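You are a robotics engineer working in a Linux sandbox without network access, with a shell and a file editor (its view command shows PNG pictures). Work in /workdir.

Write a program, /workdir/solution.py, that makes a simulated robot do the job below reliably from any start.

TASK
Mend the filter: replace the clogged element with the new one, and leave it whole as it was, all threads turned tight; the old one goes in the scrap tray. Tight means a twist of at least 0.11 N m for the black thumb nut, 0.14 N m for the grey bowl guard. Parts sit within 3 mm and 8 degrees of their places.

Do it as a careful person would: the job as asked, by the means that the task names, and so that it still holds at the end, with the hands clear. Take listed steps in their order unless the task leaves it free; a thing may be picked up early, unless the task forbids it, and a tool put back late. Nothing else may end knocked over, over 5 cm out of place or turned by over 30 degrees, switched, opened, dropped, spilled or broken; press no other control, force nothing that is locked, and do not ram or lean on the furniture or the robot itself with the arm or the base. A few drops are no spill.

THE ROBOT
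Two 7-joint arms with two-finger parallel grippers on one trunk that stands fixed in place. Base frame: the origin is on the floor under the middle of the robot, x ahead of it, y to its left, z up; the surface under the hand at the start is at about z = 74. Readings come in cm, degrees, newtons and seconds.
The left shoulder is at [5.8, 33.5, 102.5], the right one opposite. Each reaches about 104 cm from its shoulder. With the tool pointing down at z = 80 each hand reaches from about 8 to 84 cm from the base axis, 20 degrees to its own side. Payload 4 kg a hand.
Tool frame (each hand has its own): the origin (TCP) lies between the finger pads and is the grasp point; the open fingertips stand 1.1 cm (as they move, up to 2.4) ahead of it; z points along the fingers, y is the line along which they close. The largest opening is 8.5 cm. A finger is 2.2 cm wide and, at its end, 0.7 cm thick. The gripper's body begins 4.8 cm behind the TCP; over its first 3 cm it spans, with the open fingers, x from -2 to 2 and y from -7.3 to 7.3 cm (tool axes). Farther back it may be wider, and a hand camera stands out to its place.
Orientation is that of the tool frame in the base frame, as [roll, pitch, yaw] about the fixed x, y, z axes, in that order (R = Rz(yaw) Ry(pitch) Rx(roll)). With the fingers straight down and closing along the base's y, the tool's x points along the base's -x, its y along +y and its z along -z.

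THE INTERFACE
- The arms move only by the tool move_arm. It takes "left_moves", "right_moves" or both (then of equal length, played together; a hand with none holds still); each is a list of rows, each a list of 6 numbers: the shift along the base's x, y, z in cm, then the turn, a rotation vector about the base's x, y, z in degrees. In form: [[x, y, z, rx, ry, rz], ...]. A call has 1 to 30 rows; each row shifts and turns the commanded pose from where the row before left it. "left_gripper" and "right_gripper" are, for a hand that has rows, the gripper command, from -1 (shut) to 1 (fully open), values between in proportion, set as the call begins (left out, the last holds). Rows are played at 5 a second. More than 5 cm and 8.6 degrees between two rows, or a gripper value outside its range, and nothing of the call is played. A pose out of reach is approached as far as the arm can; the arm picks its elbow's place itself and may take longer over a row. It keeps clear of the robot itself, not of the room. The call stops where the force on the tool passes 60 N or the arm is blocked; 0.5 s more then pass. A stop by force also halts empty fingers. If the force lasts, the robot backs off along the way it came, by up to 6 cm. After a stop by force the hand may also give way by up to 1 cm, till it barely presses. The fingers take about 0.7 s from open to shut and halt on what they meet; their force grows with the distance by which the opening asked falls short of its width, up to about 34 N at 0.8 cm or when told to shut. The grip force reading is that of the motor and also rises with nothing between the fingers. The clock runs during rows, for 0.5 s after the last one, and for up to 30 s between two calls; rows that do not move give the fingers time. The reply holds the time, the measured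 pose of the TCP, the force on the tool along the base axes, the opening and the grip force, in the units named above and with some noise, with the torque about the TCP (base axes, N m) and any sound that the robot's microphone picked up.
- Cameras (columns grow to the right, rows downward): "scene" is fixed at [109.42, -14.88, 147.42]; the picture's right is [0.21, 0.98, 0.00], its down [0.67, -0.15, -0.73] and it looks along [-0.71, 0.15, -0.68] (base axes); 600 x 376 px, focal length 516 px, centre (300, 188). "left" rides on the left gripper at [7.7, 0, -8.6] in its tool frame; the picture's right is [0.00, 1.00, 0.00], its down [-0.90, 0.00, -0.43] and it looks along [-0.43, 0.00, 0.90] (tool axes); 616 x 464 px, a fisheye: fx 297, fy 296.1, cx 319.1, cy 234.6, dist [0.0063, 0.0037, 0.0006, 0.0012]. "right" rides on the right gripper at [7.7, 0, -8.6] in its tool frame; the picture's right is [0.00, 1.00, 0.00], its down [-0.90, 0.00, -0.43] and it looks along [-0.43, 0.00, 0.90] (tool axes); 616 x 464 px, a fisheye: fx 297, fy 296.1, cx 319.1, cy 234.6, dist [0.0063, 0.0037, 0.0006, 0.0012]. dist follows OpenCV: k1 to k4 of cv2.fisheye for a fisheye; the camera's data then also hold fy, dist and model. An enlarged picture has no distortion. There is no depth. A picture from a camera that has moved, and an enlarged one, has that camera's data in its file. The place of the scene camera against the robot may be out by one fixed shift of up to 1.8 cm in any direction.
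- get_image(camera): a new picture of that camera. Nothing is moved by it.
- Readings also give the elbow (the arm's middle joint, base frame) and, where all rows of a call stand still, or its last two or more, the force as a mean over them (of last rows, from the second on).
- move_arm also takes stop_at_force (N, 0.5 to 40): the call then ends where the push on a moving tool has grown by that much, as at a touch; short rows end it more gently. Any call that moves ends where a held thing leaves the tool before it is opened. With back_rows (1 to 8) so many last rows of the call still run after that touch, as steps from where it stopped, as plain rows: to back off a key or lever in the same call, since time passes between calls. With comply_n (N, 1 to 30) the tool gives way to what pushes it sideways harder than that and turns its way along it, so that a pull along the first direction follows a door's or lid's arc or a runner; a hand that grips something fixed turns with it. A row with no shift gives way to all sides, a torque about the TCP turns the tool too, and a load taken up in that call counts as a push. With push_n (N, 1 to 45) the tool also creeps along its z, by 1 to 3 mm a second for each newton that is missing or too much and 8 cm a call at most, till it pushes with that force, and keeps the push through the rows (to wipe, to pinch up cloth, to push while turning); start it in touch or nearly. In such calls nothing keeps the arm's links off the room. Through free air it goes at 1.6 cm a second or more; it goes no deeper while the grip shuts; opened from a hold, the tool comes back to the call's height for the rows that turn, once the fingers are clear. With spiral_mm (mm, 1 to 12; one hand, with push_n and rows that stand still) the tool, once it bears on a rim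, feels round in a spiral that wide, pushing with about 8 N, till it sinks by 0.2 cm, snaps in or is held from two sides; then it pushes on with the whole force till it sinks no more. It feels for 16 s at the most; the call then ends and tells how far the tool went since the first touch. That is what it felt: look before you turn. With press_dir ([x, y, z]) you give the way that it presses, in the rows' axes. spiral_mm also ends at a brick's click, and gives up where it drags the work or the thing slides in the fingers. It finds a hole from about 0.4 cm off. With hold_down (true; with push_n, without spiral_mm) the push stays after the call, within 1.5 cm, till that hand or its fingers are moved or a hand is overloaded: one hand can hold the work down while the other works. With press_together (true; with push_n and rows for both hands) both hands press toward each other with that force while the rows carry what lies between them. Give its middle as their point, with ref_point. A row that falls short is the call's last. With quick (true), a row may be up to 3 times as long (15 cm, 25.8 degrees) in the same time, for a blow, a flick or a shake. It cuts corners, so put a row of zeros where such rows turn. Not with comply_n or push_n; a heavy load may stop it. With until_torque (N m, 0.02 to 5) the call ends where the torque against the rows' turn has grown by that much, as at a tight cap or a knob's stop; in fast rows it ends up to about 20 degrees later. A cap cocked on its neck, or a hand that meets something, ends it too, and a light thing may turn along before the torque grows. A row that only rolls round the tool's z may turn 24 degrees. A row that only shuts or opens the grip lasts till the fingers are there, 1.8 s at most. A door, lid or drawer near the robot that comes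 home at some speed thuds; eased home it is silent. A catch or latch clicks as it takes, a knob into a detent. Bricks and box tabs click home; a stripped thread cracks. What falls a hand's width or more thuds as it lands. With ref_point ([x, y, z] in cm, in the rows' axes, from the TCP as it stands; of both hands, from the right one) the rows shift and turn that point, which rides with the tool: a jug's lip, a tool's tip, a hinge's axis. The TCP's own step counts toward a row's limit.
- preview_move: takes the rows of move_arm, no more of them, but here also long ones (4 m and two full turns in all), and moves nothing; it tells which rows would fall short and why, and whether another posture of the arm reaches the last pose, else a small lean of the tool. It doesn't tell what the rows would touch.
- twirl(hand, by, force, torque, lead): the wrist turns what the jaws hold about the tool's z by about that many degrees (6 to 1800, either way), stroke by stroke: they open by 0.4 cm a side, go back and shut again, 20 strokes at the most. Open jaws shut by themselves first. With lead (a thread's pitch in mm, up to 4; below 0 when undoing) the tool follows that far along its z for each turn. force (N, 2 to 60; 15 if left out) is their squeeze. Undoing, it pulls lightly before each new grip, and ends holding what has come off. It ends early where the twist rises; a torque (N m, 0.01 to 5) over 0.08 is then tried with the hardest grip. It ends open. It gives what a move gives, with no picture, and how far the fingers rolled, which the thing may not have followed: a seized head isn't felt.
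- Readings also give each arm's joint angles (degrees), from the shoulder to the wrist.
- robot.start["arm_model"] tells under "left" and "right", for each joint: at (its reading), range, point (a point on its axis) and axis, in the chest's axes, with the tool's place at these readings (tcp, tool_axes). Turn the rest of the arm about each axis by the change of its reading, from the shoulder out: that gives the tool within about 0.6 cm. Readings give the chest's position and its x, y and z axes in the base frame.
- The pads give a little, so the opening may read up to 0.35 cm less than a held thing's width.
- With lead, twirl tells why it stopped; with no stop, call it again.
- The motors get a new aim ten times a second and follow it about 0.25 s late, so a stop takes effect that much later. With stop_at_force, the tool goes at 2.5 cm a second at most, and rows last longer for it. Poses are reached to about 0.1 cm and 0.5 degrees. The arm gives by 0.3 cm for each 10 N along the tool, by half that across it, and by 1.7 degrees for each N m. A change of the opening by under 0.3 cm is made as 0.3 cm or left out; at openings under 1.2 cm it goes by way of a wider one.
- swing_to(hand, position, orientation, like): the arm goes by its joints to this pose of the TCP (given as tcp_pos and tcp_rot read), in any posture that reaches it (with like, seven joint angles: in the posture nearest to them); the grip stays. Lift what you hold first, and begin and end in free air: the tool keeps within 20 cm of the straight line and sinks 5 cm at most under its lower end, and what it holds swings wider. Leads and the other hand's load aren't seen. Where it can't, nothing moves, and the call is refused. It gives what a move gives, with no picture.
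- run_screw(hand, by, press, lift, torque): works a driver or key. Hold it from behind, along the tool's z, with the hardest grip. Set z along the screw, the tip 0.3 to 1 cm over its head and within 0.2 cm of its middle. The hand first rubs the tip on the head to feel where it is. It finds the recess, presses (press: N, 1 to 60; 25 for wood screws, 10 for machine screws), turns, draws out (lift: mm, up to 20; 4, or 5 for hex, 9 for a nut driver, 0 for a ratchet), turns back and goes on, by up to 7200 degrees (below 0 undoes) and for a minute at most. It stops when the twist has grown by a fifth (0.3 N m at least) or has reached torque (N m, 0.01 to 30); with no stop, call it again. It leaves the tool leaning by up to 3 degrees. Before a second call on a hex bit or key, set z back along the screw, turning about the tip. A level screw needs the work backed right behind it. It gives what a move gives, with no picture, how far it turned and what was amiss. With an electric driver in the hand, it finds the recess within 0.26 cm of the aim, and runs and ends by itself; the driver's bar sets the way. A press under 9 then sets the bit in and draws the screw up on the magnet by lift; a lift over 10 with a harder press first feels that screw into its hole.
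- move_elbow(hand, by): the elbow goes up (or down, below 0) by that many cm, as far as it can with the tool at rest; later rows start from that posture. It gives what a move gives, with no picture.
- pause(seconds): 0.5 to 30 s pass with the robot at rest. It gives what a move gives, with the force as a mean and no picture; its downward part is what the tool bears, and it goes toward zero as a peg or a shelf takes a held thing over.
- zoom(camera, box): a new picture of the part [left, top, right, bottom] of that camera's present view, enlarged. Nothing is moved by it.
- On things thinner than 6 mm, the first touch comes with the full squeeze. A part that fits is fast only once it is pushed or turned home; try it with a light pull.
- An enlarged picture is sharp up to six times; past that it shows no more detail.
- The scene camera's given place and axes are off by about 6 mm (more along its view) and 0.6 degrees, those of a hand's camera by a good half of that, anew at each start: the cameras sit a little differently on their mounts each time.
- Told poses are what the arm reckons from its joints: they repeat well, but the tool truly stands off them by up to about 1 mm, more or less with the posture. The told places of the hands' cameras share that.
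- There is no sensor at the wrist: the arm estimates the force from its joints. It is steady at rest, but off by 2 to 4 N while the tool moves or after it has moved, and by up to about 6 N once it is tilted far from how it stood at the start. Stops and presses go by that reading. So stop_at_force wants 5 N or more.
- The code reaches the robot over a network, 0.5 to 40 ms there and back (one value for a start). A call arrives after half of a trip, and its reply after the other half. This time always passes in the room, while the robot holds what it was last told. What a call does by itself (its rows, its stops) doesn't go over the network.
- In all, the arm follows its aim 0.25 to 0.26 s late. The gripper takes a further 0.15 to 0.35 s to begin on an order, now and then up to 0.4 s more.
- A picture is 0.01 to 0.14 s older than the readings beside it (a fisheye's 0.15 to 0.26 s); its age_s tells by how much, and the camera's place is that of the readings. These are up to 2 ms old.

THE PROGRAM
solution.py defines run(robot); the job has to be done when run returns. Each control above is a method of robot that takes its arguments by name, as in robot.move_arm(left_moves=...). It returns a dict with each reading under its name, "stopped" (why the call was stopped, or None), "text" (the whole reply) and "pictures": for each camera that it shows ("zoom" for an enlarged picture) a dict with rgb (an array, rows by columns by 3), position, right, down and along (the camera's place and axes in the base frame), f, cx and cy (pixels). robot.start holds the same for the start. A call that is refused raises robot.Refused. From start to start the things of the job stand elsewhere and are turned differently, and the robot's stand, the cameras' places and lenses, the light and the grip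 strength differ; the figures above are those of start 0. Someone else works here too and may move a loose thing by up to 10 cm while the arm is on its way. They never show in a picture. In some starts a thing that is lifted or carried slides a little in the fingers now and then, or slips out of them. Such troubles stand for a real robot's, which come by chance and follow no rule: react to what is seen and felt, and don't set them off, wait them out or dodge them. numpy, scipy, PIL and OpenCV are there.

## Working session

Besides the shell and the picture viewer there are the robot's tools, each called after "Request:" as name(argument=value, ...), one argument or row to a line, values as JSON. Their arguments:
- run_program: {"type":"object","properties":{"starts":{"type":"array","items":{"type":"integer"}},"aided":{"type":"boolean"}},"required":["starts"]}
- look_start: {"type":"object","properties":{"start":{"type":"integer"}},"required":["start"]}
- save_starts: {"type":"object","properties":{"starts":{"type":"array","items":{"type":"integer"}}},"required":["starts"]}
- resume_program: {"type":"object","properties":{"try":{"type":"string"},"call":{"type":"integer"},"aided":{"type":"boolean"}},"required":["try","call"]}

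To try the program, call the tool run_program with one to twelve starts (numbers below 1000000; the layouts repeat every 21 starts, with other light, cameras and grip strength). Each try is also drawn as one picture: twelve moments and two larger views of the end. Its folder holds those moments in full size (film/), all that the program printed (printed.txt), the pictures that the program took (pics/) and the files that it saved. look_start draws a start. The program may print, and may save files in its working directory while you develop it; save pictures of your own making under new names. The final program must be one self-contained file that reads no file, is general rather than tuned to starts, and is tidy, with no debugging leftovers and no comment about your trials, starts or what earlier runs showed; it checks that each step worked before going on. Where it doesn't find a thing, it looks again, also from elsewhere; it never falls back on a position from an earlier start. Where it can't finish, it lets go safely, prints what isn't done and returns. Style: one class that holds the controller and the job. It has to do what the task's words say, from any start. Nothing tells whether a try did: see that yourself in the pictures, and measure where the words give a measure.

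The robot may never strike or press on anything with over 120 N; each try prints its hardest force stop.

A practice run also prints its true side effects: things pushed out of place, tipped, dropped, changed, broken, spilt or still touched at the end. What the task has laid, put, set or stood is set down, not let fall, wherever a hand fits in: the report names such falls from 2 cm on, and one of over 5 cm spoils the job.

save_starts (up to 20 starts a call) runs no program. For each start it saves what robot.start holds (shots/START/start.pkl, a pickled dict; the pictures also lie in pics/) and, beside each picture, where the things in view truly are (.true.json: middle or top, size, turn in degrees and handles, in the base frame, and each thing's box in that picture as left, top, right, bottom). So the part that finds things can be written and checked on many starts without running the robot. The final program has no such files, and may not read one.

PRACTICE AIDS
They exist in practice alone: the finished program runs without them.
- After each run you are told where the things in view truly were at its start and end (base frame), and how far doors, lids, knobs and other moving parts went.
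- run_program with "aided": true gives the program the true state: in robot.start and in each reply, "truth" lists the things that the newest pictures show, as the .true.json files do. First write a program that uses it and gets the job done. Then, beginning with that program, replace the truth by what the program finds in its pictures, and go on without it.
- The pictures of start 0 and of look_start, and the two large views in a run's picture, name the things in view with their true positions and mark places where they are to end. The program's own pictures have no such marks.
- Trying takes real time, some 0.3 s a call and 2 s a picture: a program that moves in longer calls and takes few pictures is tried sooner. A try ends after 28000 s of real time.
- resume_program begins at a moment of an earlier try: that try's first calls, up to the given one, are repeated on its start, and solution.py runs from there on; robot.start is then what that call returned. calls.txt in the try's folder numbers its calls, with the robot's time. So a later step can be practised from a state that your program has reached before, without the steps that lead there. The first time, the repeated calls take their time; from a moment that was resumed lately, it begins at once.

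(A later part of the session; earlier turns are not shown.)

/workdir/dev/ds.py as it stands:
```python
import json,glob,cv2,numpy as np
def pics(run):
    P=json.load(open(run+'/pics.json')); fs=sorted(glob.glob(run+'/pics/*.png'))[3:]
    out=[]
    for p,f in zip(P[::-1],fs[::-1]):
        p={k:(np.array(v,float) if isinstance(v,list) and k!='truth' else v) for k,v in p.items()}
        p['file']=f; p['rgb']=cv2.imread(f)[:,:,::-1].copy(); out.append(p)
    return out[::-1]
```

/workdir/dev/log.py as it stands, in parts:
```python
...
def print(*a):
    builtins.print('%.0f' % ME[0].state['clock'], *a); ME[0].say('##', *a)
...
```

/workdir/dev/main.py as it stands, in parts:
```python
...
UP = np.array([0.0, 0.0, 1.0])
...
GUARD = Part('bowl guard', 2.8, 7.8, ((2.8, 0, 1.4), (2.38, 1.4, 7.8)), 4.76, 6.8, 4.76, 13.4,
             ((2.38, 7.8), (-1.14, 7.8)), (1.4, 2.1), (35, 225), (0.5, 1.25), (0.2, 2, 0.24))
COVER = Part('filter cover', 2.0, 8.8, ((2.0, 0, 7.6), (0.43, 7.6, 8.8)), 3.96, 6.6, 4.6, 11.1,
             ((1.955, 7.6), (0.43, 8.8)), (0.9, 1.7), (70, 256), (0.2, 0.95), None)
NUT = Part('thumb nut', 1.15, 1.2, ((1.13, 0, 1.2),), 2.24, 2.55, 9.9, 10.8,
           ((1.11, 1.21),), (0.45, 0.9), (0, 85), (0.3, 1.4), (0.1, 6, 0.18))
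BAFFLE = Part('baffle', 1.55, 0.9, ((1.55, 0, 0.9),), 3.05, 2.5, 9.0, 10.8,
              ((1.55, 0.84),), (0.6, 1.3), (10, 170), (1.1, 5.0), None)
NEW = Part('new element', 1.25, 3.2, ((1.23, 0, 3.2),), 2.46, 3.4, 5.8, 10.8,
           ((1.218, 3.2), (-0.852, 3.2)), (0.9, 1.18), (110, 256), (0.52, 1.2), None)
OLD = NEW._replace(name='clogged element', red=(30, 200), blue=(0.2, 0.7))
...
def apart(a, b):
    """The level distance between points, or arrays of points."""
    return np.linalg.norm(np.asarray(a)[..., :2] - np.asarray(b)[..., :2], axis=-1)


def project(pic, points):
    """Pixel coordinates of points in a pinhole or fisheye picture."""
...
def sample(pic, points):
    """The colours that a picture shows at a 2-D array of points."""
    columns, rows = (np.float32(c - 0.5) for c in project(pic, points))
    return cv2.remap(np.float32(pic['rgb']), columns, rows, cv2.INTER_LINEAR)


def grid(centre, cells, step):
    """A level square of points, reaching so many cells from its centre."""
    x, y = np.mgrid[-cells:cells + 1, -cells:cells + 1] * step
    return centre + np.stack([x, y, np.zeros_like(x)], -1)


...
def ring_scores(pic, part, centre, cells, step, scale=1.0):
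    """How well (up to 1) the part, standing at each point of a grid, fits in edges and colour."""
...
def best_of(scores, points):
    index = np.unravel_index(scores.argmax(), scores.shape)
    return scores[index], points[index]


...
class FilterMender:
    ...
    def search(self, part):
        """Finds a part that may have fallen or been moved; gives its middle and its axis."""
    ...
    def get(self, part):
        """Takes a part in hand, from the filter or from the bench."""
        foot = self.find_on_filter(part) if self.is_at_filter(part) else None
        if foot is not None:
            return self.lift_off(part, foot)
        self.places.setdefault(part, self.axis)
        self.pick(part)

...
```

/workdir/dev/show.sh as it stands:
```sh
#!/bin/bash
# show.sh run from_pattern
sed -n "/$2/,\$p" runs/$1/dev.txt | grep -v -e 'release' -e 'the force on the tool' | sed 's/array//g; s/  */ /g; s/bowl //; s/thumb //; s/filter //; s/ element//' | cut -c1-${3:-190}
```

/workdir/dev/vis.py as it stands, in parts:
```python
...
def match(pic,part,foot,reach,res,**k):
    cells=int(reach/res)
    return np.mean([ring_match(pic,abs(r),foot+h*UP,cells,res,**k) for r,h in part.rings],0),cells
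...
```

```bash
cd /workdir; cat runs/022_start29/dev.txt; python3 - <<'EOF'
import json,re,glob
for r in sorted(glob.glob('runs/022_*')):
    L=open(r+'/dev.txt').read().split('\n'); step=''
    for i,l in enumerate(L):
        if '=== STEP' in l: step=l.split('STEP')[1].split()[0]
        if 'DROP' in l or 'slipped' in l and '##' in l:
            th=[x for x in L[:i] if 'take_hold' in x][-1]
            nxt=[x for x in L[i+1:] if re.search(r' (inspect|find_on_filter) ',x)]
            res=''
            for x in nxt[:12]:
                if '-> None' not in x: res=x; break
            res=re.sub(r'array|  +',' ',res)
            print(r[-2:],step,'dt %.1f'%(float(l.split()[0])-float(th.split()[0])),re.sub(' +',' ',l[:90]),'\n        =>',res[:8],res[res.find('->'):][:150])
EOF
```

```text
   6.7 find_filter RAISED RuntimeError('the hand does not get to its place')
   6.7 ## Stopped: the hand does not get to its place. Not done: take off the bowl guard, take off the filter cover, take off the thumb nut, take off the baffle, scrap the clogged element, fit the new element, fit the baffle, fit the thumb nut, fit the filter cover, fit the bowl guard
21 take_off dt 4.9  75.6 !!! DROP bowl guard [-11.03 -7.08 9.77] 
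        =>  88.2 in -> [39.55 -4.95 76.83 -0.86 -0.52 0. ] ( ([0.86, 0. ]), [([39.6, -5.0, 76.6], 93, -69.0)]) 
21 take_off dt 5.8  334.7 !!! DROP baffle [ -5.08 -16.48 2.51] 
        =>  341.6 i -> [ 51.53 -12.27 74.28 0. 0. 1. ] ( ([0.54, 0.97]), [([51.5, -12.3, 74.4], 0, 0.0)]) 
21 scrap dt 4.5  377.6 !!! DROP clogged element [-18.35 2.58 15.08] 
        =>  383.8 i -> [40.23 8.63 75.89 0. 0. 1. ] ( ([0.47, 0.91]), [([40.2, 8.6, 76.0], 0, -16.0)]) 
21 put_on dt 5.7  455.9 !!! DROP baffle [-0.03 -0.01 12.06] 
        =>  462.4 f -> [56.94 6.03 83.03] ('gap',  ([-0.06, -0.01, 0. ])) 
21 put_on dt 5.3  635.4 !!! DROP filter cover [ 0.04 -0.01 12.47] 
        =>  661.2 i )
22 take_off dt 4.8  103.4 !!! DROP bowl guard [-13.04 -0.08 9.68] 
        =>  115.7 i -> [53.06 2.06 76.82 0.78 0.63 0. ] ( ([0.89, 0. ]), [([53.1, 1.9, 76.6], 93, -65.0)]) 
22 take_off dt 5.3  204.0 !!! DROP filter cover [ -5.01 -12.01 4.93] 
        =>  210.7 i -> [ 57.34 -16.37 78.68 0. 0. 1. ] ( ([0.38, 0.86]), [([57.4, -16.5, 78.4], 0, -42.0)]) 
22 take_off dt 4.0  366.7 !!! DROP baffle [ 6.48 -10.96 7.26] 
        =>  373.2 i -> [ 68.21 -15.77 74.34 0. 0. 1. ] ( ([0.53, 0.96]), [([68.3, -15.9, 74.4], 180, -12.0)]) 
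22 put_on dt 4.8  457.3 !!! DROP baffle [ 2.46 -4.16 12.07] 
        =>  
23 take_off dt 4.7  91.1 !!! DROP filter cover [ 6.99 -10.97 7.43] 
        =>  102.5 i -> [ 66.44 -10.2 76.06 0.44 0.9 0. ] ( ([0.81, 0. ]), [([66.6, -10.3, 76.0], 90, -26.0)]) 
23 put_on dt 5.2  359.3 !!! DROP new element [-0.05 -0.02 12.07] 
        =>  365.8 f -> [56.96 -4.02 79.86] ('gap',  ([ 0. , -0.07, 0. ])) 
23 put_on dt 4.7  383.6 !!! DROP baffle [-5.31 -2.51 12.03] 
        =>  
24 take_off dt 6.0  76.3 !!! DROP bowl guard [-13.04 -0.03 5.03] 
        =>  95.1 in -> [46.67 -4.58 76.84 -0.33 -0.95 0. ] ( ([0.85, 0. ]), [([46.7, -4.5, 76.6], 93, -18.0)]) 
24 take_off dt 4.9  214.4 !!! DROP filter cover [ 6.97 -15.06 7.43] 
        =>  220.7 i -> [ 68.92 -12.4 78.74 0. 0. 1. ] ( ([0.37, 0.85]), [([69.0, -12.5, 78.4], 0, -42.0)]) 
24 take_off dt 2.6  383.4 !!! DROP baffle [-5.92 0.16 12.08] 
        =>  392.7 i -> [55.39 2.49 75.01 0. 0. 1. ] ( ([0.54, 0.9 ]), [([55.3, 2.5, 74.9], 21, -49.0)]) 
24 put_on dt 5.8  464.9 !!! DROP new element [-0.03 0.01 12.11] 
        =>  471.5 f -> [62.18 2.83 79.84] ('gap',  ([-0.05, 0. , 0. ])) 
24 put_on dt 3.8  663.0 !!! DROP filter cover [ 6.5 -13.93 12.34] 
        =>  669.3 i -> [ 69.07 -11.58 78.67 0. 0. 1. ] ( ([0.37, 0.88]), [([69.0, -11.7, 78.4], 0, -30.0)]) 
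24 put_on dt 2.7  715.4 !!! DROP bowl guard [-12.52 -4.43 7.39] 
        =>  
25 take_off dt 4.1  246.5 !!! DROP baffle [ 1.46 -19.03 7.34] 
        =>  252.8 i -> [ 59.88 -20.29 74.19 0. 0. 1. ] ( ([0.53, 0.96]), [([59.9, -20.1, 74.4], 0, -62.0)]) 
25 put_on dt 3.7  335.4 !!! DROP baffle [ 0.98 -13.52 12.12] 
        =>  346.5 i -> [ 57.91 -16.98 75.62 1. -0.02 0. ] ( ([0.9, 0. ]), [([58.0, -16.9, 75.6], 90, 87.0)]) 
25 put_on dt 4.5  418.7 !!! DROP thumb nut [-0.53 2.59 12.13] 
        =>  435.8 i -> [53.81 3.41 75.22 -0.75 -0.66 0. ] ( ([0.7, 0. ]), [([49.2, 1.0, 75.1], 90, -132.0)]) 
26 take_off dt 1.6  69.3 ## The bowl guard: it slipped out of the fingers. 
        =>  73.9 fi -> [65.76 -7.72 79.14] ('gap',  ([0.02, 0.03, 0.33])) 
26 take_off dt 2.1  237.4 !!! DROP thumb nut [-2. 5.25 12.13] 
        =>  255.9 i -> [60.98 -3.52 75.2 0.67 0.74 0. ] ( ([0.68, 0. ]), [([59.4, 3.6, 74.6], 0, -30.0)]) 
27 take_off dt 5.0  92.5 !!! DROP filter cover [-4.97 12.09 2.46] 
        =>  98.6 in -> [57.26 7.79 78.66 0. 0. 1. ] ( ([0.45, 0.87]), [([57.2, 7.8, 78.4], 0, -38.0)]) 
27 take_off dt 4.2  241.6 !!! DROP thumb nut [ 9.02 -16.04 7.28] 
        =>  248.4 i -> [ 71.22 -20.95 74.82 0. 0. 1. ] ( ([0.56, 0.92]), [([71.3, -21.0, 74.6], 0, -9.0)]) 
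27 take_off dt 2.5  273.8 !!! DROP baffle [-4.73 3.15 12.1 ] 
        =>  287.6 i -> [52.33 5.95 74.31 0. 0. 1. ] ( ([0.52, 0.96]), [([52.3, 6.0, 74.4], 180, -145.0)]) 
27 scrap dt 3.0  321.2 !!! DROP clogged element [-0.78 -5.03 13.53] 
        =>  331.0 i -> [63.5 -8.95 75.26 0.69 0.72 0. ] ( ([0.78, 0. ]), [([56.7, -19.5, 75.7], 90, 168.0)]) 
28 take_off dt 5.9  91.8 !!! DROP filter cover [ -5.04 -12.01 2.51] 
        =>  98.5 in -> [ 60.92 -12.71 78.5 0. 0. 1. ] ( ([0.49, 0.81]), [([60.8, -12.7, 78.4], 0, -44.0)]) 
28 take_off dt 2.9  245.6 !!! DROP thumb nut [ 2.17 -7.73 12.12] 
        =>  251.6 i -> [ 69.45 -10.28 74.63 0. 0. 1. ] ( ([0.64, 0.9 ]), [([69.4, -10.2, 74.6], 0, 84.0)]) 
28 put_on dt 6.1  335.8 !!! DROP new element [ 0.01 0.01 12.04] 
        =>  343.1 f -> [65.8 -0.69 79.83] ('gap',  ([-0.01, 0.01, 0. ])) 
28 put_on dt 2.9  359.5 !!! DROP baffle [-20.43 8.99 9.43] 
        =>  365.6 i -> [45.4 8.29 74.31 0. 0. 1. ] ( ([0.54, 0.96]), [([45.4, 8.3, 74.4], 0, -37.0)]) 
28 put_on dt 4.6  574.9 !!! DROP filter cover [-3.08 -7.62 12.39] 
        =>  580.9 i -> [62.51 -8.82 78.59 0. 0. 1. ] ( ([0.35, 0.84]), [([62.4, -8.8, 78.4], 0, -24.0)]) 
28 put_on dt 3.9  616.6 !!! DROP bowl guard [-7.78 0.01 14.72] 
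        =>  
30 take_off dt 4.4  72.6 !!! DROP bowl guard [-8.86 -5.57 14.57] 
        =>  
```

```bash
cd /workdir; grep -n -B3 -A3 "left the tool\|slipped" runs/01[3-9]_*/dev.txt runs/020_*/dev.txt 2>/dev/null | sed 's/array//g; s/  */ /g; s/runs\///; s/dev.txt//' | cut -c1-200 | head -120; cat runs/022_start29/calls.txt
```

```text
019_start19/-35- 250.8 best_posture thumb nut [57.47 6.97 74.03] -> [ 1.87 143.18 0. ] 
019_start19/-36- 250.8 parking_place thumb nut -> [57.47 6.97 74.03] 
019_start19/-37- 250.8 best_posture thumb nut [57.47 6.97 74.03] -> [ 1.87 143.18 0. ] 
019_start19/:38: 253.8 stop [57.52 6.93 79.06] [-0.3, 0.1, 0.2] 0.0 stopped in row 5 (right hand): the held thing left the tool; the commanded pose is now the measured one 
019_start19/-39- 258.6 spot thumb nut .. [57.51 6.95 74.03] -> None 
019_start19/-40- 265.3 spot thumb nut .. [57.51 6.95 74.03] -> [57.39 8.63 74.03] 
019_start19/-41- 265.3 best_posture thumb nut [57.39 8.63 74.03] -> [ 1.65 -80.66 0. ] 
--
019_start7/-45- 250.5 best_posture baffle [45.28 8.31 74.09] -> [ 2.1 106.83 0. ] 
019_start7/-46- 250.5 parking_place baffle -> [45.28 8.31 74.09] 
019_start7/-47- 250.5 best_posture baffle [45.28 8.31 74.09] -> [ 2.1 106.83 0. ] 
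019_start7/:48: 254.4 stop [45.3 8.25 79.16] [-0.2, -1.6, -1.3] 0.0 stopped in row 6 (right hand): the held thing left the tool; the commanded pose is now the measured one 
019_start7/-49- 259.3 spot baffle .. [45.26 8.28 74.09] -> [45.98 8.28 74.09] 
019_start7/-50- 259.3 best_posture baffle [45.98 8.28 74.09] -> [ 2.11 91.3 0. ] 
019_start7/-51- 262.6 measure baffle [45.98 8.28 74.09] -> [46.02 8.39 74.02] 
--
019_start7/-110- 560.1 best_posture bowl guard [52.74 -0.69 74.09] -> [ 4.23 125.12 0. ] 
019_start7/-111- 562.7 measure bowl guard [52.74 -0.69 74.09] -> [52.77 -0.7 73.89] 
019_start7/-112- 570.1 take_hold bowl guard [52.71 -0.61 74.09] -> None (([-0.03, 0. , 6.81]), 4.76, 29.6) 
019_start7/:113: 571.7 stop [52.72 -0.62 89.97] [-0.9, -0.3, -1.0] 3.18 stopped in row 7 (right hand): the held thing left the tool; the commanded pose is now the measured one 
019_start7/-114- 576.0 spot bowl guard .. [52.76 -0.64 74.09] -> None 
019_start7/-115- 582.4 spot bowl guard .. [52.76 -0.64 74.09] -> None 
019_start7/-116- 589.0 spot bowl guard .. [52.76 -0.64 74.09] -> None 
--
019_start8/-116- 527.0 measure filter cover [ 65.96 -20.68 74.04] -> [ 65.98 -20.75 73.94] 
019_start8/-117- 534.7 take_hold filter cover [ 66.02 -20.78 74.04] -> None (([-0. , -0. , 6.6]), 3.92, 26.2) 
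019_start8/-118- 534.7 ERROR ADDED filter cover [0.17 0.19 0. ]
019_start8/:119: 538.7 stop [ 65.94 -16.7 93.09] [-0.3, -0.7, -0.4] 2.52 stopped in row 7 (right hand): the held thing left the tool; the commanded pose is now the measured one {'heard': 'thud'}
019_start8/-120- 542.2 spot filter cover .. [ 66.1 -16.9 74.04] -> [ 65.86 -17.86 74.04] 
019_start8/-121- 542.2 best_posture filter cover [ 65.86 -17.86 74.04] -> [ 2.18 29.57 0. ] 
019_start8/-122- 544.9 measure filter cover [ 65.86 -17.86 74.04] -> [ 65.8 -17.8 73.92] 
--
020_start17/-11- 31.2 find_on_filter bowl guard -> [ 65.76 -14.9 78.77] ('gap', ([ 0.01, -0. , -0.03])) 
020_start17/-12- 70.2 unscrew bowl guard [ 65.76 -14.9 78.77] -> None 
020_start17/-13- 70.2 take_hold bowl guard [ 65.73 -14.9 79.48] 0 -> None (([ 0.01, -0. , 6.8 ]), 4.67, 24.7) 
020_start17/:14: 72.0 stop [ 65.75 -14.92 95.53] [-0.4, -0.8, 0.2] 2.89 the held thing left the tool; the comman 
020_start17/-15- 76.4 measure bowl guard [ 65.75 -14.9 79.1 ] -> [ 65.72 -14.82 79.23] 
020_start17/-16- 76.4 find_on_filter bowl guard -> [ 65.78 -14.87 79.12] ('gap', ([0.02, 0.03, 0.32])) 
020_start17/-17- 90.4 unscrew bowl guard [ 65.78 -14.87 79.12] -> None 
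--
020_start7/-146- 614.7 spot new element .. [84.65 -9.42 74.1 ] -> [84.77 -9.42 74.1 ] 
020_start7/-147- 621.8 measure new element [84.77 -9.42 74.1 ] -> [84.7 -9.37 74.03] 
020_start7/-148- 627.6 take_hold new element [84.71 -9.37 74.1 ] 28 -> None (([-0.88, -0. , 3.61]), 2.48, 29.3) 
020_start7/:149: 631.7 stop [68.19 -2.2 89.79] [-0.4, 0.5, -1.2] 0.0 the held thing left the tool; the comman {'heard': 'thud'}
020_start7/-150- 636.5 spot new element .. [69.11 -2.17 74.1 ] -> None 
020_start7/-151- 639.8 spot new element .. [69.11 -2.17 74.1 ] -> None 
020_start7/-152- 646.3 spot new element .. [69.11 -2.17 74.1 ] -> None 
1 3.1 s move_arm
2 5.0 s move_arm
3 5.1 s get_image
4 6.7 s move_arm
```

```bash
cd /workdir; for a in "21 635.4" "25 418.7" "26 237.4" "27 321.2"; do set -- $a; echo == $1; dev/show.sh 022_start$1 "$2" 170 | grep -v "best_posture.*->" | head -22; done
```

```text
== 21
 635.4 !!! DROP cover [ 0.04 -0.01 12.47]
 636.8 ## The cover: dropped on purpose.
 641.3 measure cover [57. 6.04 78.93] -> None 
 641.3 measure cover [57. 6.04 80.93] -> None 
 641.3 measure cover [57. 6.04 82.93] -> None 
 641.3 measure cover [57. 6.04 84.93] -> None 
 641.3 find_on_filter cover -> None 
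 644.0 spot cover .. [56.99 6.03 93.01] -> None 
 644.0 spot_lying cover f [56.99 6.03 93.01] -> [72.49 1.28 76.03] 
 648.8 inspect cover [72.49 1.28 76.03] -> None (([0.2, 0. ]), [([60.2, -13.1, 76.0], 90, 111.0)]) 
 648.8 spot cover .. [56.99 6.03 93.01] -> None 
 648.8 spot_lying cover f [56.99 6.03 93.01] -> [63.49 20.28 76.03] 
 652.9 inspect cover [63.49 20.28 76.03] -> None (([0.32, 0. ]), [([60.2, -13.1, 76.0], 90, 111.0)]) 
 657.6 spot cover .. [56.98 6.06 93.02] -> [41.38 6.9 74.03] 
 661.2 inspect cover [41.38 6.9 74.03] -> None (([0.54, 0. ]), [([60.2, -13.1, 76.0], 90, 111.0)]) 
 661.2 spot_lying cover f [56.98 6.06 93.02] -> [72.73 19.81 76.03] 
 661.2 cannot [70.26 18.42 91.03] -15 28 row 2 (row 2: joint 4 at its end (1 is at the shoulder); short by 0.7 cm and 1.0 degrees; another pos
 661.2 cannot [70.7 17.83 91.03] 0 28 row 2 (row 2: joint 4 at its end (1 is at the shoulder); short by 0.6 cm and 1.0 degrees; another pos
 661.2 cannot [71.28 17.38 91.03] 16 28 row 2 (row 2: joint 4 at its end (1 is at the shoulder); short by 0.6 cm and 1.0 degrees; another pos
 661.2 cannot [71.34 19.32 91.03] -30 35 row 2, 3 (row 2: joint 4 at its end (1 is at the shoulder); short by 2.5 cm and 5.0 degrees; another 
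 661.2 cannot [71.52 18.98 91.03] -15 35 row 2, 3 (row 2: joint 4 at its end (1 is at the shoulder); short by 2.4 cm and 5.0 degrees; another 
 661.2 cannot [71.78 18.69 91.03] 0 35 row 2, 3 (row 2: joint 4 at its end (1 is at the shoulder); short by 2.3 cm and 4.0 degrees; another 
== 25
 418.7 !!! DROP nut [-0.53 2.59 12.13]
 420.1 ## The nut: dropped on purpose.
 425.1 measure nut [58.68 -0.8 84.27] -> None 
 425.1 find_on_nut -> None 
 428.4 spot nut .. [58.13 1.8 93. ] -> None 
 428.4 spot_lying nut f [58.13 1.8 93. ] -> [42.98 -4.05 75.22] 
 432.5 inspect nut [42.98 -4.05 75.22] -> None (([0.44, 0. ]), [([49.2, 1.0, 75.1], 90, -132.0)]) 
 432.5 spot nut .. [58.13 1.8 93. ] -> None 
 432.5 spot_lying nut f [58.13 1.8 93. ] -> [54.08 3.9 75.22] 
 435.8 inspect nut [54.08 3.9 75.22] -> [53.81 3.41 75.22 -0.75 -0.66 0. ] (([0.7, 0. ]), [([49.2, 1.0, 75.1], 90, -132.0)]) 
 444.2 turn_over nut [53.81 3.41 75.22] [-0.75 -0.66 0. ] RAISED RuntimeError('it is not between the fingers')
 444.2 ## The nut: it is not between the fingers.
 450.3 measure nut [58.68 -0.8 84.27] -> None 
 450.3 find_on_nut -> None 
 453.5 inspect nut [53.81 3.41 74.07] -> [53.77 3.45 75.22 0.73 0.68 0. ] (([0.69, 0. ]), [([49.2, 1.0, 75.1], 90, -132.0)]) 
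 463.1 turn_over nut [53.77 3.45 75.22] [0.73 0.68 0. ] RAISED RuntimeError('it is not between the fingers')
 463.1 ## The nut: it is not between the fingers.
 469.1 measure nut [58.68 -0.8 84.27] -> None 
 469.1 find_on_nut -> None 
 472.1 inspect nut [53.77 3.45 74.07] -> [53.76 3.37 75.22 0.74 0.67 0. ] (([0.69, 0. ]), [([49.2, 1.0, 75.1], 90, -132.0)]) 
 482.3 turn_over nut [53.76 3.37 75.22] [0.74 0.67 0. ] RAISED RuntimeError('it is not between the fingers')
 482.3 ## The nut: it is not between the fingers.
== 26
 237.4 !!! DROP nut [-2. 5.25 12.13]
 238.7 ## The nut: dropped on purpose.
 243.8 measure nut [65.74 -7.75 84.25] -> None 
 243.8 find_on_nut -> None 
 246.8 inspect nut [63.74 -2.5 74.05] -> None (([0.6, 0. ]), [([59.4, 3.6, 74.6], 0, -30.0)]) 
 248.5 spot nut .. [63.68 -2.54 93.05] -> None 
 248.5 spot_lying nut f [63.68 -2.54 93.05] -> [ 51.08 -11.09 75.2 ] 
 252.7 inspect nut [ 51.08 -11.09 75.2 ] -> None (([0.54, 0. ]), [([59.4, 3.6, 74.6], 0, -30.0)]) 
 252.7 spot nut .. [63.68 -2.54 93.05] -> None 
 252.7 spot_lying nut f [63.68 -2.54 93.05] -> [60.98 -2.84 75.2 ] 
 255.9 inspect nut [60.98 -2.84 75.2 ] -> [60.98 -3.52 75.2 0.67 0.74 0. ] (([0.68, 0. ]), [([59.4, 3.6, 74.6], 0, -30.0)]) 
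 264.6 turn_over nut [60.98 -3.52 75.2 ] [0.67 0.74 0. ] RAISED RuntimeError('it is not between the fingers')
 264.6 ## The nut: it is not between the fingers.
 270.7 measure nut [65.74 -7.75 84.25] -> None 
 270.7 find_on_nut -> None 
 273.7 inspect nut [60.98 -3.52 74.05] -> None (([0.68, 0. ]), [([59.4, 3.6, 74.6], 0, -30.0)]) 
 275.3 spot nut .. [60.99 -3.47 93.12] -> None 
 275.3 spot_lying nut f [60.99 -3.47 93.12] -> [60.99 -2.72 75.2 ] 
 278.6 inspect nut [60.99 -2.72 75.2 ] -> None (([0.64, 0. ]), [([59.4, 3.6, 74.6], 0, -30.0)]) 
 278.6 spot nut .. [60.99 -3.47 93.12] -> None 
 278.6 spot_lying nut f [60.99 -3.47 93.12] -> [ 51.39 -10.97 75.2 ] 
 281.9 inspect nut [ 51.39 -10.97 75.2 ] -> None (([0.57, 0. ]), [([59.4, 3.6, 74.6], 0, -30.0)]) 
== 27
 321.2 !!! DROP clogged [-0.78 -5.03 13.53]
 322.3 ## The clogged: dropped on purpose.
 327.1 measure clogged [62.25 -4.27 80.11] -> [63.46 -3.57 79.23] 
 327.1 measure clogged [62.25 -4.27 82.11] -> None 
 327.1 measure clogged [62.25 -4.27 84.11] -> None 
 327.1 find_on_clogged -> None 
 331.0 inspect clogged [61.47 -9.3 74.01] -> [63.5 -8.95 75.26 0.69 0.72 0. ] (([0.78, 0. ]), [([56.7, -19.5, 75.7], 90, 168.0)]) 
 332.4 inspect clogged [63.5 -8.95 75.26] -> [63.42 -8.94 75.26 0.72 0.69 0. ] (([0.75, 0. ]), [([56.7, -19.5, 75.7], 90, 168.0)]) 
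 332.4 best_posture clogged f .. RAISED RuntimeError('the hand cannot get at it')
 332.4 turn_over clogged [63.42 -8.94 75.26] [0.72 0.69 0. ] RAISED RuntimeError('the hand cannot get at it')
 332.4 ## The clogged: the hand cannot get at it.
 337.6 measure clogged [62.25 -4.27 80.11] -> [63.54 -3.77 79.16] 
 337.6 measure clogged [62.25 -4.27 82.11] -> None 
 337.6 measure clogged [62.25 -4.27 84.11] -> None 
 337.6 find_on_clogged -> None 
 341.4 inspect clogged [63.42 -8.94 74.01] -> [63.5 -8.89 75.26 0.69 0.72 0. ] (([0.76, 0. ]), [([56.7, -19.5, 75.7], 90, 168.0)]) 
 341.4 best_posture clogged f .. RAISED RuntimeError('the hand cannot get at it')
 341.4 turn_over clogged [63.5 -8.89 75.26] [0.69 0.72 0. ] RAISED RuntimeError('the hand cannot get at it')
 341.4 ## The clogged: the hand cannot get at it.
 346.4 measure clogged [62.25 -4.27 80.11] -> [63.54 -3.74 79.19] 
 346.4 measure clogged [62.25 -4.27 82.11] -> None 
 346.4 measure clogged [62.25 -4.27 84.11] -> None 
```

```bash
cd /workdir; cat dev/pick.py; python3 dev/pick.py 4 400 022_start21:646,650,655,660 022_start25:430,435.8 022_start26:250,255.9 022_start27:327,331 022_start24:389,392.7
```

```text
import sys; sys.path.insert(0,'/workdir/dev')
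from ds import pics; from mont import mont
# pick.py cols width run:t,t,t ...
out=[]
for a in sys.argv[3:]:
    run,ts=a.split(':'); P=pics('/workdir/runs/'+run)
    out+=[min(P,key=lambda p:abs(p['clock']-float(t)))['file'] for t in ts.split(',')]
mont(out,'/workdir/pics/m.png',int(sys.argv[1]),int(sys.argv[2]))
```

View /workdir/pics/m.png

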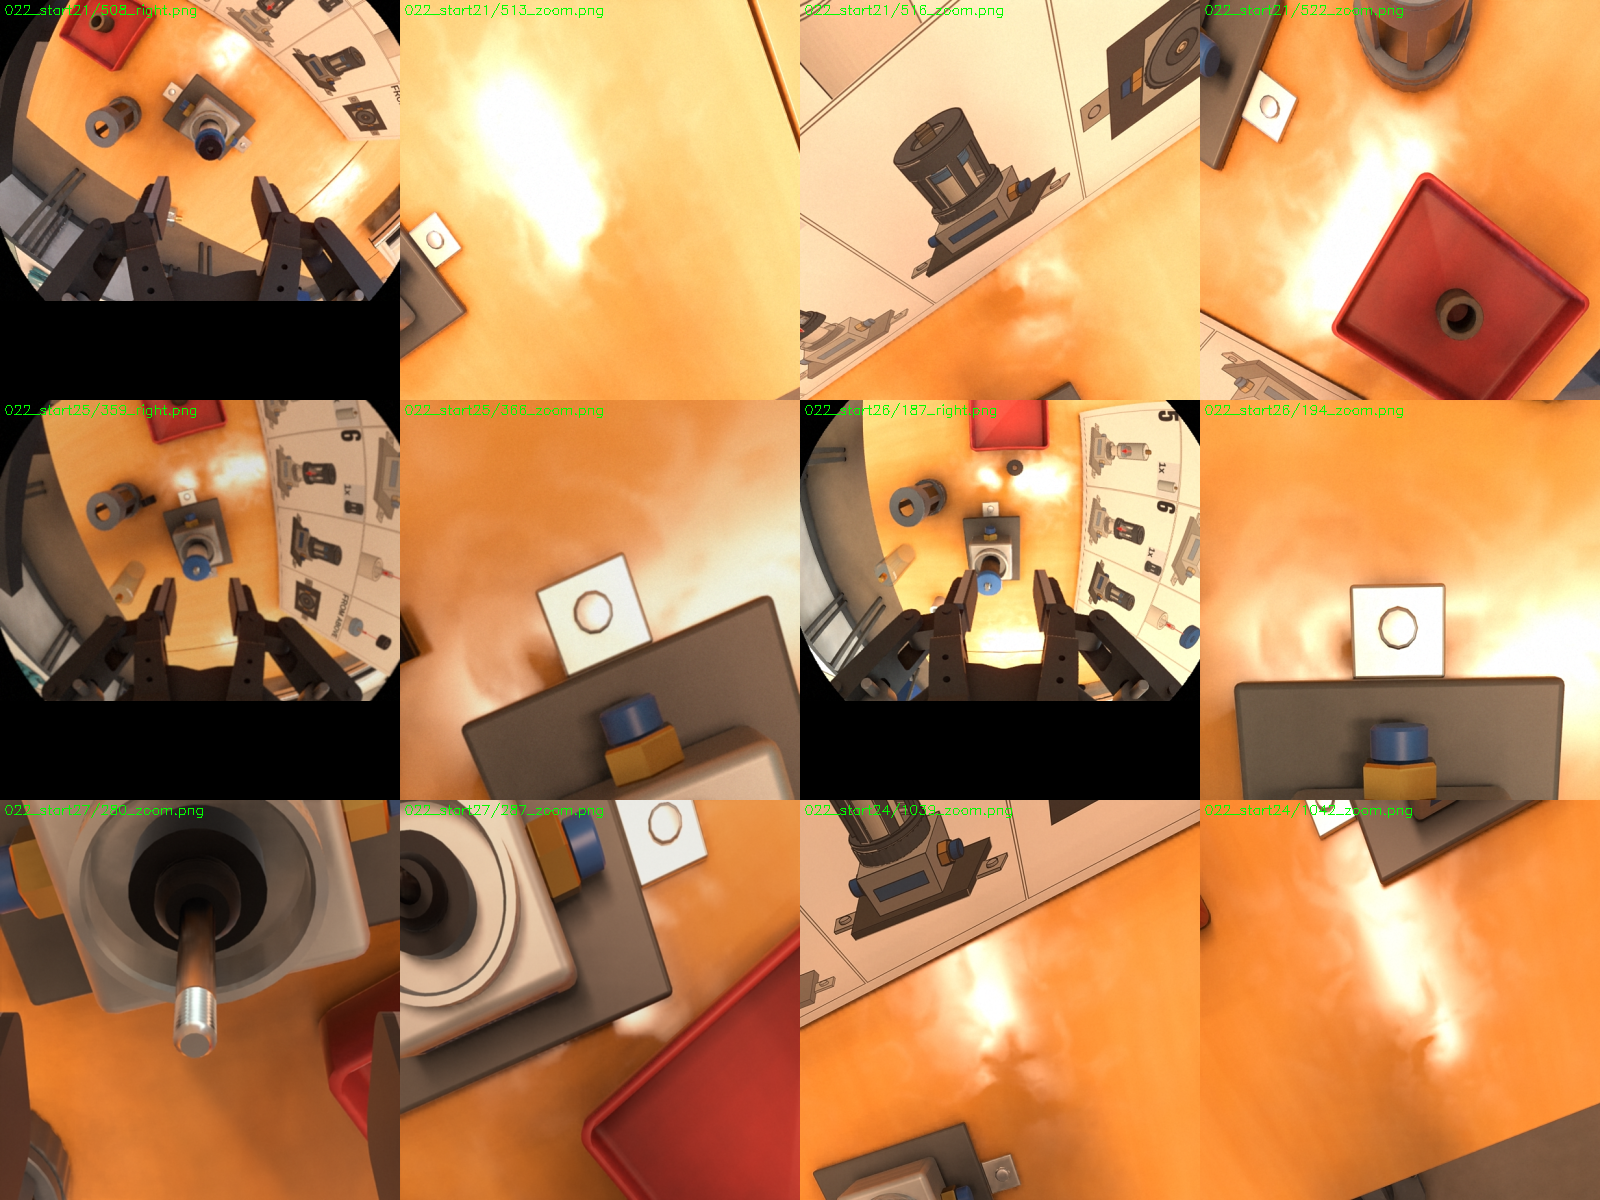

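```bash
cd /workdir; sed -i "s#fs=sorted(glob.glob(run+'/pics/\*.png'))\[3:\]#fs=sorted(glob.glob(run+'/pics/*.png'),key=lambda f:int(f.split('/')[-1].split('_')[0]))[3:]#" dev/ds.py; ls runs/022_start24/pics | head -8; cat dev/t11.py; python3 - <<'EOF'
import re,glob,numpy as np,collections
T=collections.defaultdict(list)
for r in sorted(glob.glob('runs/022_*')):
    for l in open(r+'/dev.txt'):
        m=re.match(r'\s*([\d.]+) inspect (.*?) \[(.*?)\] -> .*array\(\[(.*?)\]\), \[(.*)\]\)',l)
        if not m: continue
        near=np.array(m[3].split(),float); sc=np.array(m[4].split(','),float)
        t=eval('['+m[5]+']')
        ok=t and np.hypot(*(np.array(t[0][0][:2])-near[:2]))<1.9
        kind='false' if not ok else 'stand' if t[0][1]<30 or t[0][1]>150 else 'lie'
        T[m[2],kind].append(sc)
for k in sorted(T):
    a=np.array(T[k]); print(k,len(a),'lying',np.sort(a[:,0])[[0,-1]],np.sort(a[:,0])[-4:] if k[1]=='false' else '','standing',np.sort(a[:,1])[[0,-1]])
EOF
```

```text
000_left.json
000_left.png
000_right.json
000_right.png
000_scene.json
000_scene.png
003_right.json
003_right.png
from mock import *
import main
NAMES={'bowl guard':GUARD,'filter cover':COVER,'thumb nut':NUT,'baffle':BAFFLE,'new element':NEW}
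def cases(runs,parts,nmax=7):
    for run in runs:
        m,P=setup(run); last={}; cnt={}
        for p in P:
            for t in p.get('truth') or []:
                for n,part in NAMES.items():
                    if n in t['name'] and 'centre' in t: last[part]=t
            for part,t in last.items():
                if part in parts and 60<t['tilt']<120 and p.get('model')=='fisheye' and t in p['truth'] and apart(p['tcp'],t['centre'])<17:
                    cnt[part]=cnt.get(part,0)+1
                    if cnt[part]<=nmax: yield m,p,part,np.array(t['centre'])
if __name__=='__main__':
  def ef(plan,floor):
    gx, gy = np.gradient(cv2.GaussianBlur(np.log(plan + 20), (0, 0), 0.8), axis=(0, 1))
    energy = (gx * gx + gy * gy).sum(-1) + floor ** 2
    return np.dstack([(gx * gx - gy * gy).sum(-1) / energy, (2 * gx * gy).sum(-1) / energy])
  for m,p,part,c in cases(['runs/020_start2','runs/020_start7','runs/020_start17'],[COVER],6):
    pts=grid(at(p['tcp'],m.bench+part.radius),88,0.25); M=pts[m.may_hold(part,pts)&(apart(pts,m.axis)>5)]; r=[]
    for floor,es,P2,B in ((0.04,0.2,part,180),(0.04,0.2,part,360),(0.02,0.2,part,360),(0.015,0.15,part,360)):
        main.edge_field=lambda pl:ef(pl,floor)
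        a=match_lying(p,P2,M[apart(M,c)<1],np.arange(0,B,8),es); b=match_lying(p,P2,M[apart(M,c)>4][::2],np.arange(0,B,8),es)
        r.append('%.2f/%.2f %s'%(a[0],b[0],np.int32(b[1][:2])))
    print(p['file'][-27:],' | '.join(r))
('baffle', 'false') 171 lying [0.18 0.76] [0.72 0.72 0.75 0.76] standing [0.   0.97]
('baffle', 'lie') 1 lying [0.9 0.9]  standing [0. 0.]
('baffle', 'stand') 13 lying [0.49 0.54]  standing [0.9  0.97]
('bowl guard', 'false') 390 lying [0.17 0.63] [0.62 0.62 0.63 0.63] standing [0. 0.]
('bowl guard', 'lie') 7 lying [0.85 0.9 ]  standing [0. 0.]
('bowl guard', 'stand') 5 lying [0.28 0.32]  standing [0.89 0.93]
('clogged element', 'false') 8 lying [0.75 0.78] [0.77 0.77 0.78 0.78] standing [0. 0.]
('clogged element', 'stand') 2 lying [0.47 0.49]  standing [0.89 0.91]
('filter cover', 'false') 10 lying [0.2  0.55] [0.53 0.54 0.54 0.55] standing [0. 0.]
('filter cover', 'lie') 2 lying [0.81 0.84]  standing [0. 0.]
('filter cover', 'stand') 10 lying [0.26 0.49]  standing [0.81 0.88]
('new element', 'stand') 6 lying [0.3  0.45]  standing [0.75 0.9 ]
('thumb nut', 'false') 33 lying [0.33 0.83] [0.77 0.77 0.79 0.83] standing [0.  0.9]
('thumb nut', 'stand') 7 lying [0.51 0.64]  standing [0.   0.92]
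```

```bash
cd /workdir; cat > dev/t14.py <<'EOF'
from mock import *
import main, collections
NAMES={'bowl guard':GUARD,'filter cover':COVER,'thumb nut':NUT,'baffle':BAFFLE,'new element':NEW,'clogged':OLD}
def items(runs):
    for run in runs:
        try: P=pics(run)
        except Exception: continue
        for p in P:
            for t in p.get('truth') or []:
                for n,part in NAMES.items():
                    if n in t['name'] and 'centre' in t and 74<t['centre'][2]<74.9+max(part.height/2,part.radius):
                        c=np.array(t['centre']); u,v=project(p,c); H,W=p['rgb'].shape[:2]
                        if 0.15*W<u<0.85*W and 0.1*H<v<(0.55 if p.get('model')=='fisheye' else 0.85)*H and apart(c,p['tcp'])<18: yield run,p,part,t,c
if __name__=='__main__':
  T=collections.defaultdict(list); cnt=collections.Counter()
  for run,p,part,t,c in items(sorted(glob.glob('runs/02[02]_*'))):
    lying=60<t['tilt']<120; fish=p.get('model')=='fisheye'; key=(part.name,'lie' if lying else 'stand','fish' if fish else 'zoom')
    cnt[run,key]+=1
    if cnt[run,key]>6: continue
    if lying:
        col=sample(p,grid(c,3,min(part.radius,part.height/2)/6)).mean((0,1)); sc=0
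    else:
        foot=c-part.height/2*UP; free=part._replace(red=(0,256),blue=(0,9))
        sc,foot=best_of(ring_scores(p,free,foot,5,0.12 if fish else 0.06),grid(foot,5,0.12 if fish else 0.06))
        g=grid(foot+part.rings[0][1]*UP,25,0.1); d=apart(g,foot); col=sample(p,g)[(d>part.face[0])&(d<part.face[1])].mean(0)
        if sc<0.6: continue
    T[key].append((col[0],col[2]/(col[0]+1),col[1]/(col[0]+1),sc))
  for k in sorted(T):
    a=np.array(T[k]); q=lambda i,f:' '.join(f%v for v in np.percentile(a[:,i],[0,5,50,95,100]))
    print('%-16s %-5s %s %3d'%(*k,len(a)),'| red',q(0,'%3d'),'| b/r',q(1,'%.2f'),'| g/r',q(2,'%.2f'),'| sc',q(3,'%.2f'))
EOF
python3 dev/t14.py; grep -n "inspect thumb nut.*array(\[0.[0-9 ]*, 0\. *\])" runs/022_start26/dev.txt | cut -c1-150 | head -12;  grep -n "inspect new" runs/022_*/dev.txt | sed 's/  */ /g' | cut -c1-170
```

```text
baffle           lie   fish   8 | red  63  64  77  85  87 | b/r 1.24 1.27 1.37 1.88 1.91 | g/r 1.03 1.03 1.08 1.32 1.32 | sc 0.00 0.00 0.00 0.00 0.00
baffle           lie   zoom   9 | red  74  75  84 101 105 | b/r 1.28 1.36 1.53 1.77 1.79 | g/r 1.07 1.11 1.20 1.30 1.31 | sc 0.00 0.00 0.00 0.00 0.00
baffle           stand fish  23 | red  57  59  88 150 164 | b/r 1.06 1.12 1.78 2.07 2.22 | g/r 0.94 0.98 1.32 1.48 1.52 | sc 0.89 0.91 0.95 0.97 0.97
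baffle           stand zoom  47 | red  38  40  67 105 114 | b/r 1.23 1.24 1.84 2.40 2.47 | g/r 1.03 1.04 1.33 1.59 1.62 | sc 0.83 0.93 0.95 0.97 0.97
bowl guard       lie   fish  21 | red  69  70  96 119 135 | b/r 0.37 0.37 0.59 0.71 0.76 | g/r 0.60 0.60 0.74 0.82 0.85 | sc 0.00 0.00 0.00 0.00 0.00
bowl guard       lie   zoom  13 | red  71  73  89 141 143 | b/r 0.51 0.53 0.59 0.64 0.64 | g/r 0.69 0.70 0.75 0.78 0.78 | sc 0.00 0.00 0.00 0.00 0.00
bowl guard       stand fish  42 | red  91 111 143 180 184 | b/r 0.65 0.66 0.77 0.84 0.88 | g/r 0.77 0.78 0.85 0.92 0.92 | sc 0.77 0.78 0.87 0.91 0.93
bowl guard       stand zoom  26 | red  59  68  99 138 168 | b/r 0.68 0.70 0.81 0.88 0.89 | g/r 0.78 0.80 0.87 0.91 0.93 | sc 0.60 0.87 0.88 0.94 0.94
clogged element  stand fish  43 | red  97 109 139 171 183 | b/r 0.32 0.33 0.40 0.45 0.47 | g/r 0.55 0.56 0.61 0.66 0.68 | sc 0.79 0.79 0.87 0.92 0.92
clogged element  stand zoom  33 | red  89  97 125 176 194 | b/r 0.35 0.36 0.40 0.48 0.50 | g/r 0.59 0.60 0.65 0.68 0.71 | sc 0.80 0.81 0.89 0.93 0.93
filter cover     lie   fish  19 | red 129 130 155 249 251 | b/r 0.47 0.51 0.63 0.79 0.81 | g/r 0.69 0.72 0.80 0.89 0.90 | sc 0.00 0.00 0.00 0.00 0.00
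filter cover     lie   zoom   4 | red 177 180 203 207 208 | b/r 0.71 0.71 0.73 0.75 0.76 | g/r 0.86 0.86 0.87 0.88 0.88 | sc 0.00 0.00 0.00 0.00 0.00
filter cover     stand fish  22 | red 150 156 187 221 227 | b/r 0.41 0.42 0.47 0.55 0.62 | g/r 0.69 0.69 0.71 0.76 0.79 | sc 0.61 0.62 0.65 0.71 0.75
filter cover     stand zoom  32 | red 135 142 177 220 236 | b/r 0.39 0.40 0.48 0.68 0.72 | g/r 0.65 0.66 0.70 0.83 0.85 | sc 0.64 0.65 0.72 0.86 0.87
new element      lie   fish   4 | red 219 220 239 252 253 | b/r 0.61 0.61 0.69 0.75 0.75 | g/r 0.80 0.80 0.86 0.88 0.88 | sc 0.00 0.00 0.00 0.00 0.00
new element      lie   zoom   4 | red 212 213 239 254 254 | b/r 0.67 0.67 0.70 0.72 0.73 | g/r 0.85 0.85 0.85 0.92 0.93 | sc 0.00 0.00 0.00 0.00 0.00
new element      stand fish  51 | red 190 215 251 254 254 | b/r 0.57 0.60 0.79 0.96 0.97 | g/r 0.75 0.80 0.93 0.99 0.99 | sc 0.66 0.83 0.94 0.96 0.96
new element      stand zoom  33 | red  59 161 231 254 254 | b/r 0.50 0.60 0.75 0.89 0.95 | g/r 0.74 0.78 0.87 0.99 1.00 | sc 0.66 0.73 0.89 0.96 0.96
thumb nut        lie   fish   4 | red  32  33  40  60  63 | b/r 0.49 0.49 0.52 0.58 0.59 | g/r 0.60 0.61 0.63 0.68 0.69 | sc 0.00 0.00 0.00 0.00 0.00
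thumb nut        lie   zoom   3 | red  37  38  45  45  45 | b/r 0.68 0.68 0.68 0.71 0.71 | g/r 0.77 0.77 0.77 0.78 0.78 | sc 0.00 0.00 0.00 0.00 0.00
thumb nut        stand fish  41 | red  34  36  59 121 131 | b/r 0.41 0.42 0.51 0.59 0.60 | g/r 0.50 0.52 0.61 0.73 0.73 | sc 0.85 0.86 0.93 0.97 0.98
thumb nut        stand zoom  46 | red  15  20  57  79  99 | b/r 0.47 0.49 0.62 0.70 0.78 | g/r 0.65 0.66 0.75 0.78 0.82 | sc 0.78 0.81 0.90 0.94 0.94
43: 246.8 inspect thumb nut [63.74 -2.5  74.05] -> None (array([0.6, 0. ]), [([59.4, 3.6, 74.6], 0, -30.0)]) 
47: 252.7 inspect thumb nut [ 51.08 -11.09  75.2 ] -> None (array([0.54, 0.  ]), [([59.4, 3.6, 74.6], 0, -30.0)]) 
51: 255.9 inspect thumb nut [60.98 -2.84 75.2 ] -> [60.98 -3.52 75.2   0.67  0.74  0.  ] (array([0.68, 0.  ]), [([59.4, 3.6, 74.6], 0, -30.0)]) 
59: 273.7 inspect thumb nut [60.98 -3.52 74.05] -> None (array([0.68, 0.  ]), [([59.4, 3.6, 74.6], 0, -30.0)]) 
63: 278.6 inspect thumb nut [60.99 -2.72 75.2 ] -> None (array([0.64, 0.  ]), [([59.4, 3.6, 74.6], 0, -30.0)]) 
67: 281.9 inspect thumb nut [ 51.39 -10.97  75.2 ] -> None (array([0.57, 0.  ]), [([59.4, 3.6, 74.6], 0, -30.0)]) 
70: 291.3 inspect thumb nut [59.37  3.72 74.05] -> None (array([0.52, 0.  ]), [([59.4, 3.6, 74.6], 0, -30.0)]) 
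73: 294.7 inspect thumb nut [ 70.05 -12.33  75.2 ] -> None (array([0.65, 0.  ]), [([59.4, 3.6, 74.6], 0, -30.0)]) 
77: 298.7 inspect thumb nut [49.5  -6.33 75.2 ] -> None (array([0.52, 0.  ]), [([59.4, 3.6, 74.6], 0, -30.0)]) 
81: 309.7 inspect thumb nut [75.74 -9.77 75.2 ] -> None (array([0.46, 0.  ]), [([59.4, 3.6, 74.6], 0, -30.0)]) 
85: 312.7 inspect thumb nut [ 80.09 -10.22  75.2 ] -> None (array([0.46, 0.  ]), [([59.4, 3.6, 74.6], 0, -30.0)]) 
89: 320.1 inspect thumb nut [ 66.42 -24.47  75.2 ] -> None (array([0.53, 0.  ]), [([59.4, 3.6, 74.6], 0, -30.0)]) 
runs/022_start21/dev.txt:102: 414.0 inspect new element [57. -4.52 74.03] -> [56.92 -4.94 75.46 0. 0. 1. ] (array([0.37, 0.86]), [([56.9, -4.9, 75.6], 0, 168.0)]) 
runs/022_start22/dev.txt:98: 417.0 inspect new element [ 75.54 -11.18 74.02] -> [ 76.72 -11.55 75.5 0. 0. 1. ] (array([0.45, 0.9 ]), [([76.7, -11.7, 75.6], 0, 25.0)]) 
runs/022_start23/dev.txt:84: 344.3 inspect new element [56.83 3.24 74.06] -> [56.83 3.46 75.45 0. 0. 1. ] (array([0.37, 0.83]), [([56.9, 3.4, 75.6], 0, 85.0)]) 
runs/022_start24/dev.txt:112: 449.6 inspect new element [ 57.55 -10.02 74.04] -> [ 57.32 -10.52 75.46 0. 0. 1. ] (array([0.39, 0.85]), [([57.4, -10.5, 75.6], 0, -70.0)]) 
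runs/022_start25/dev.txt:64: 296.8 inspect new element [ 64.32 -12.68 74.07] -> [ 64.2 -13.5 75.41 0. 0. 1. ] (array([0.3 , 0.85]), [([64.2, -13.4, 75.6], 0, -10.0)]) 
runs/022_start28/dev.txt:73: 320.3 inspect new element [85.85 -9.94 74.03] -> [84.66 -9.5 75.62 0. 0. 1. ] (array([0.37, 0.75]), [([84.7, -9.5, 75.6], 0, 119.0)]) 
```

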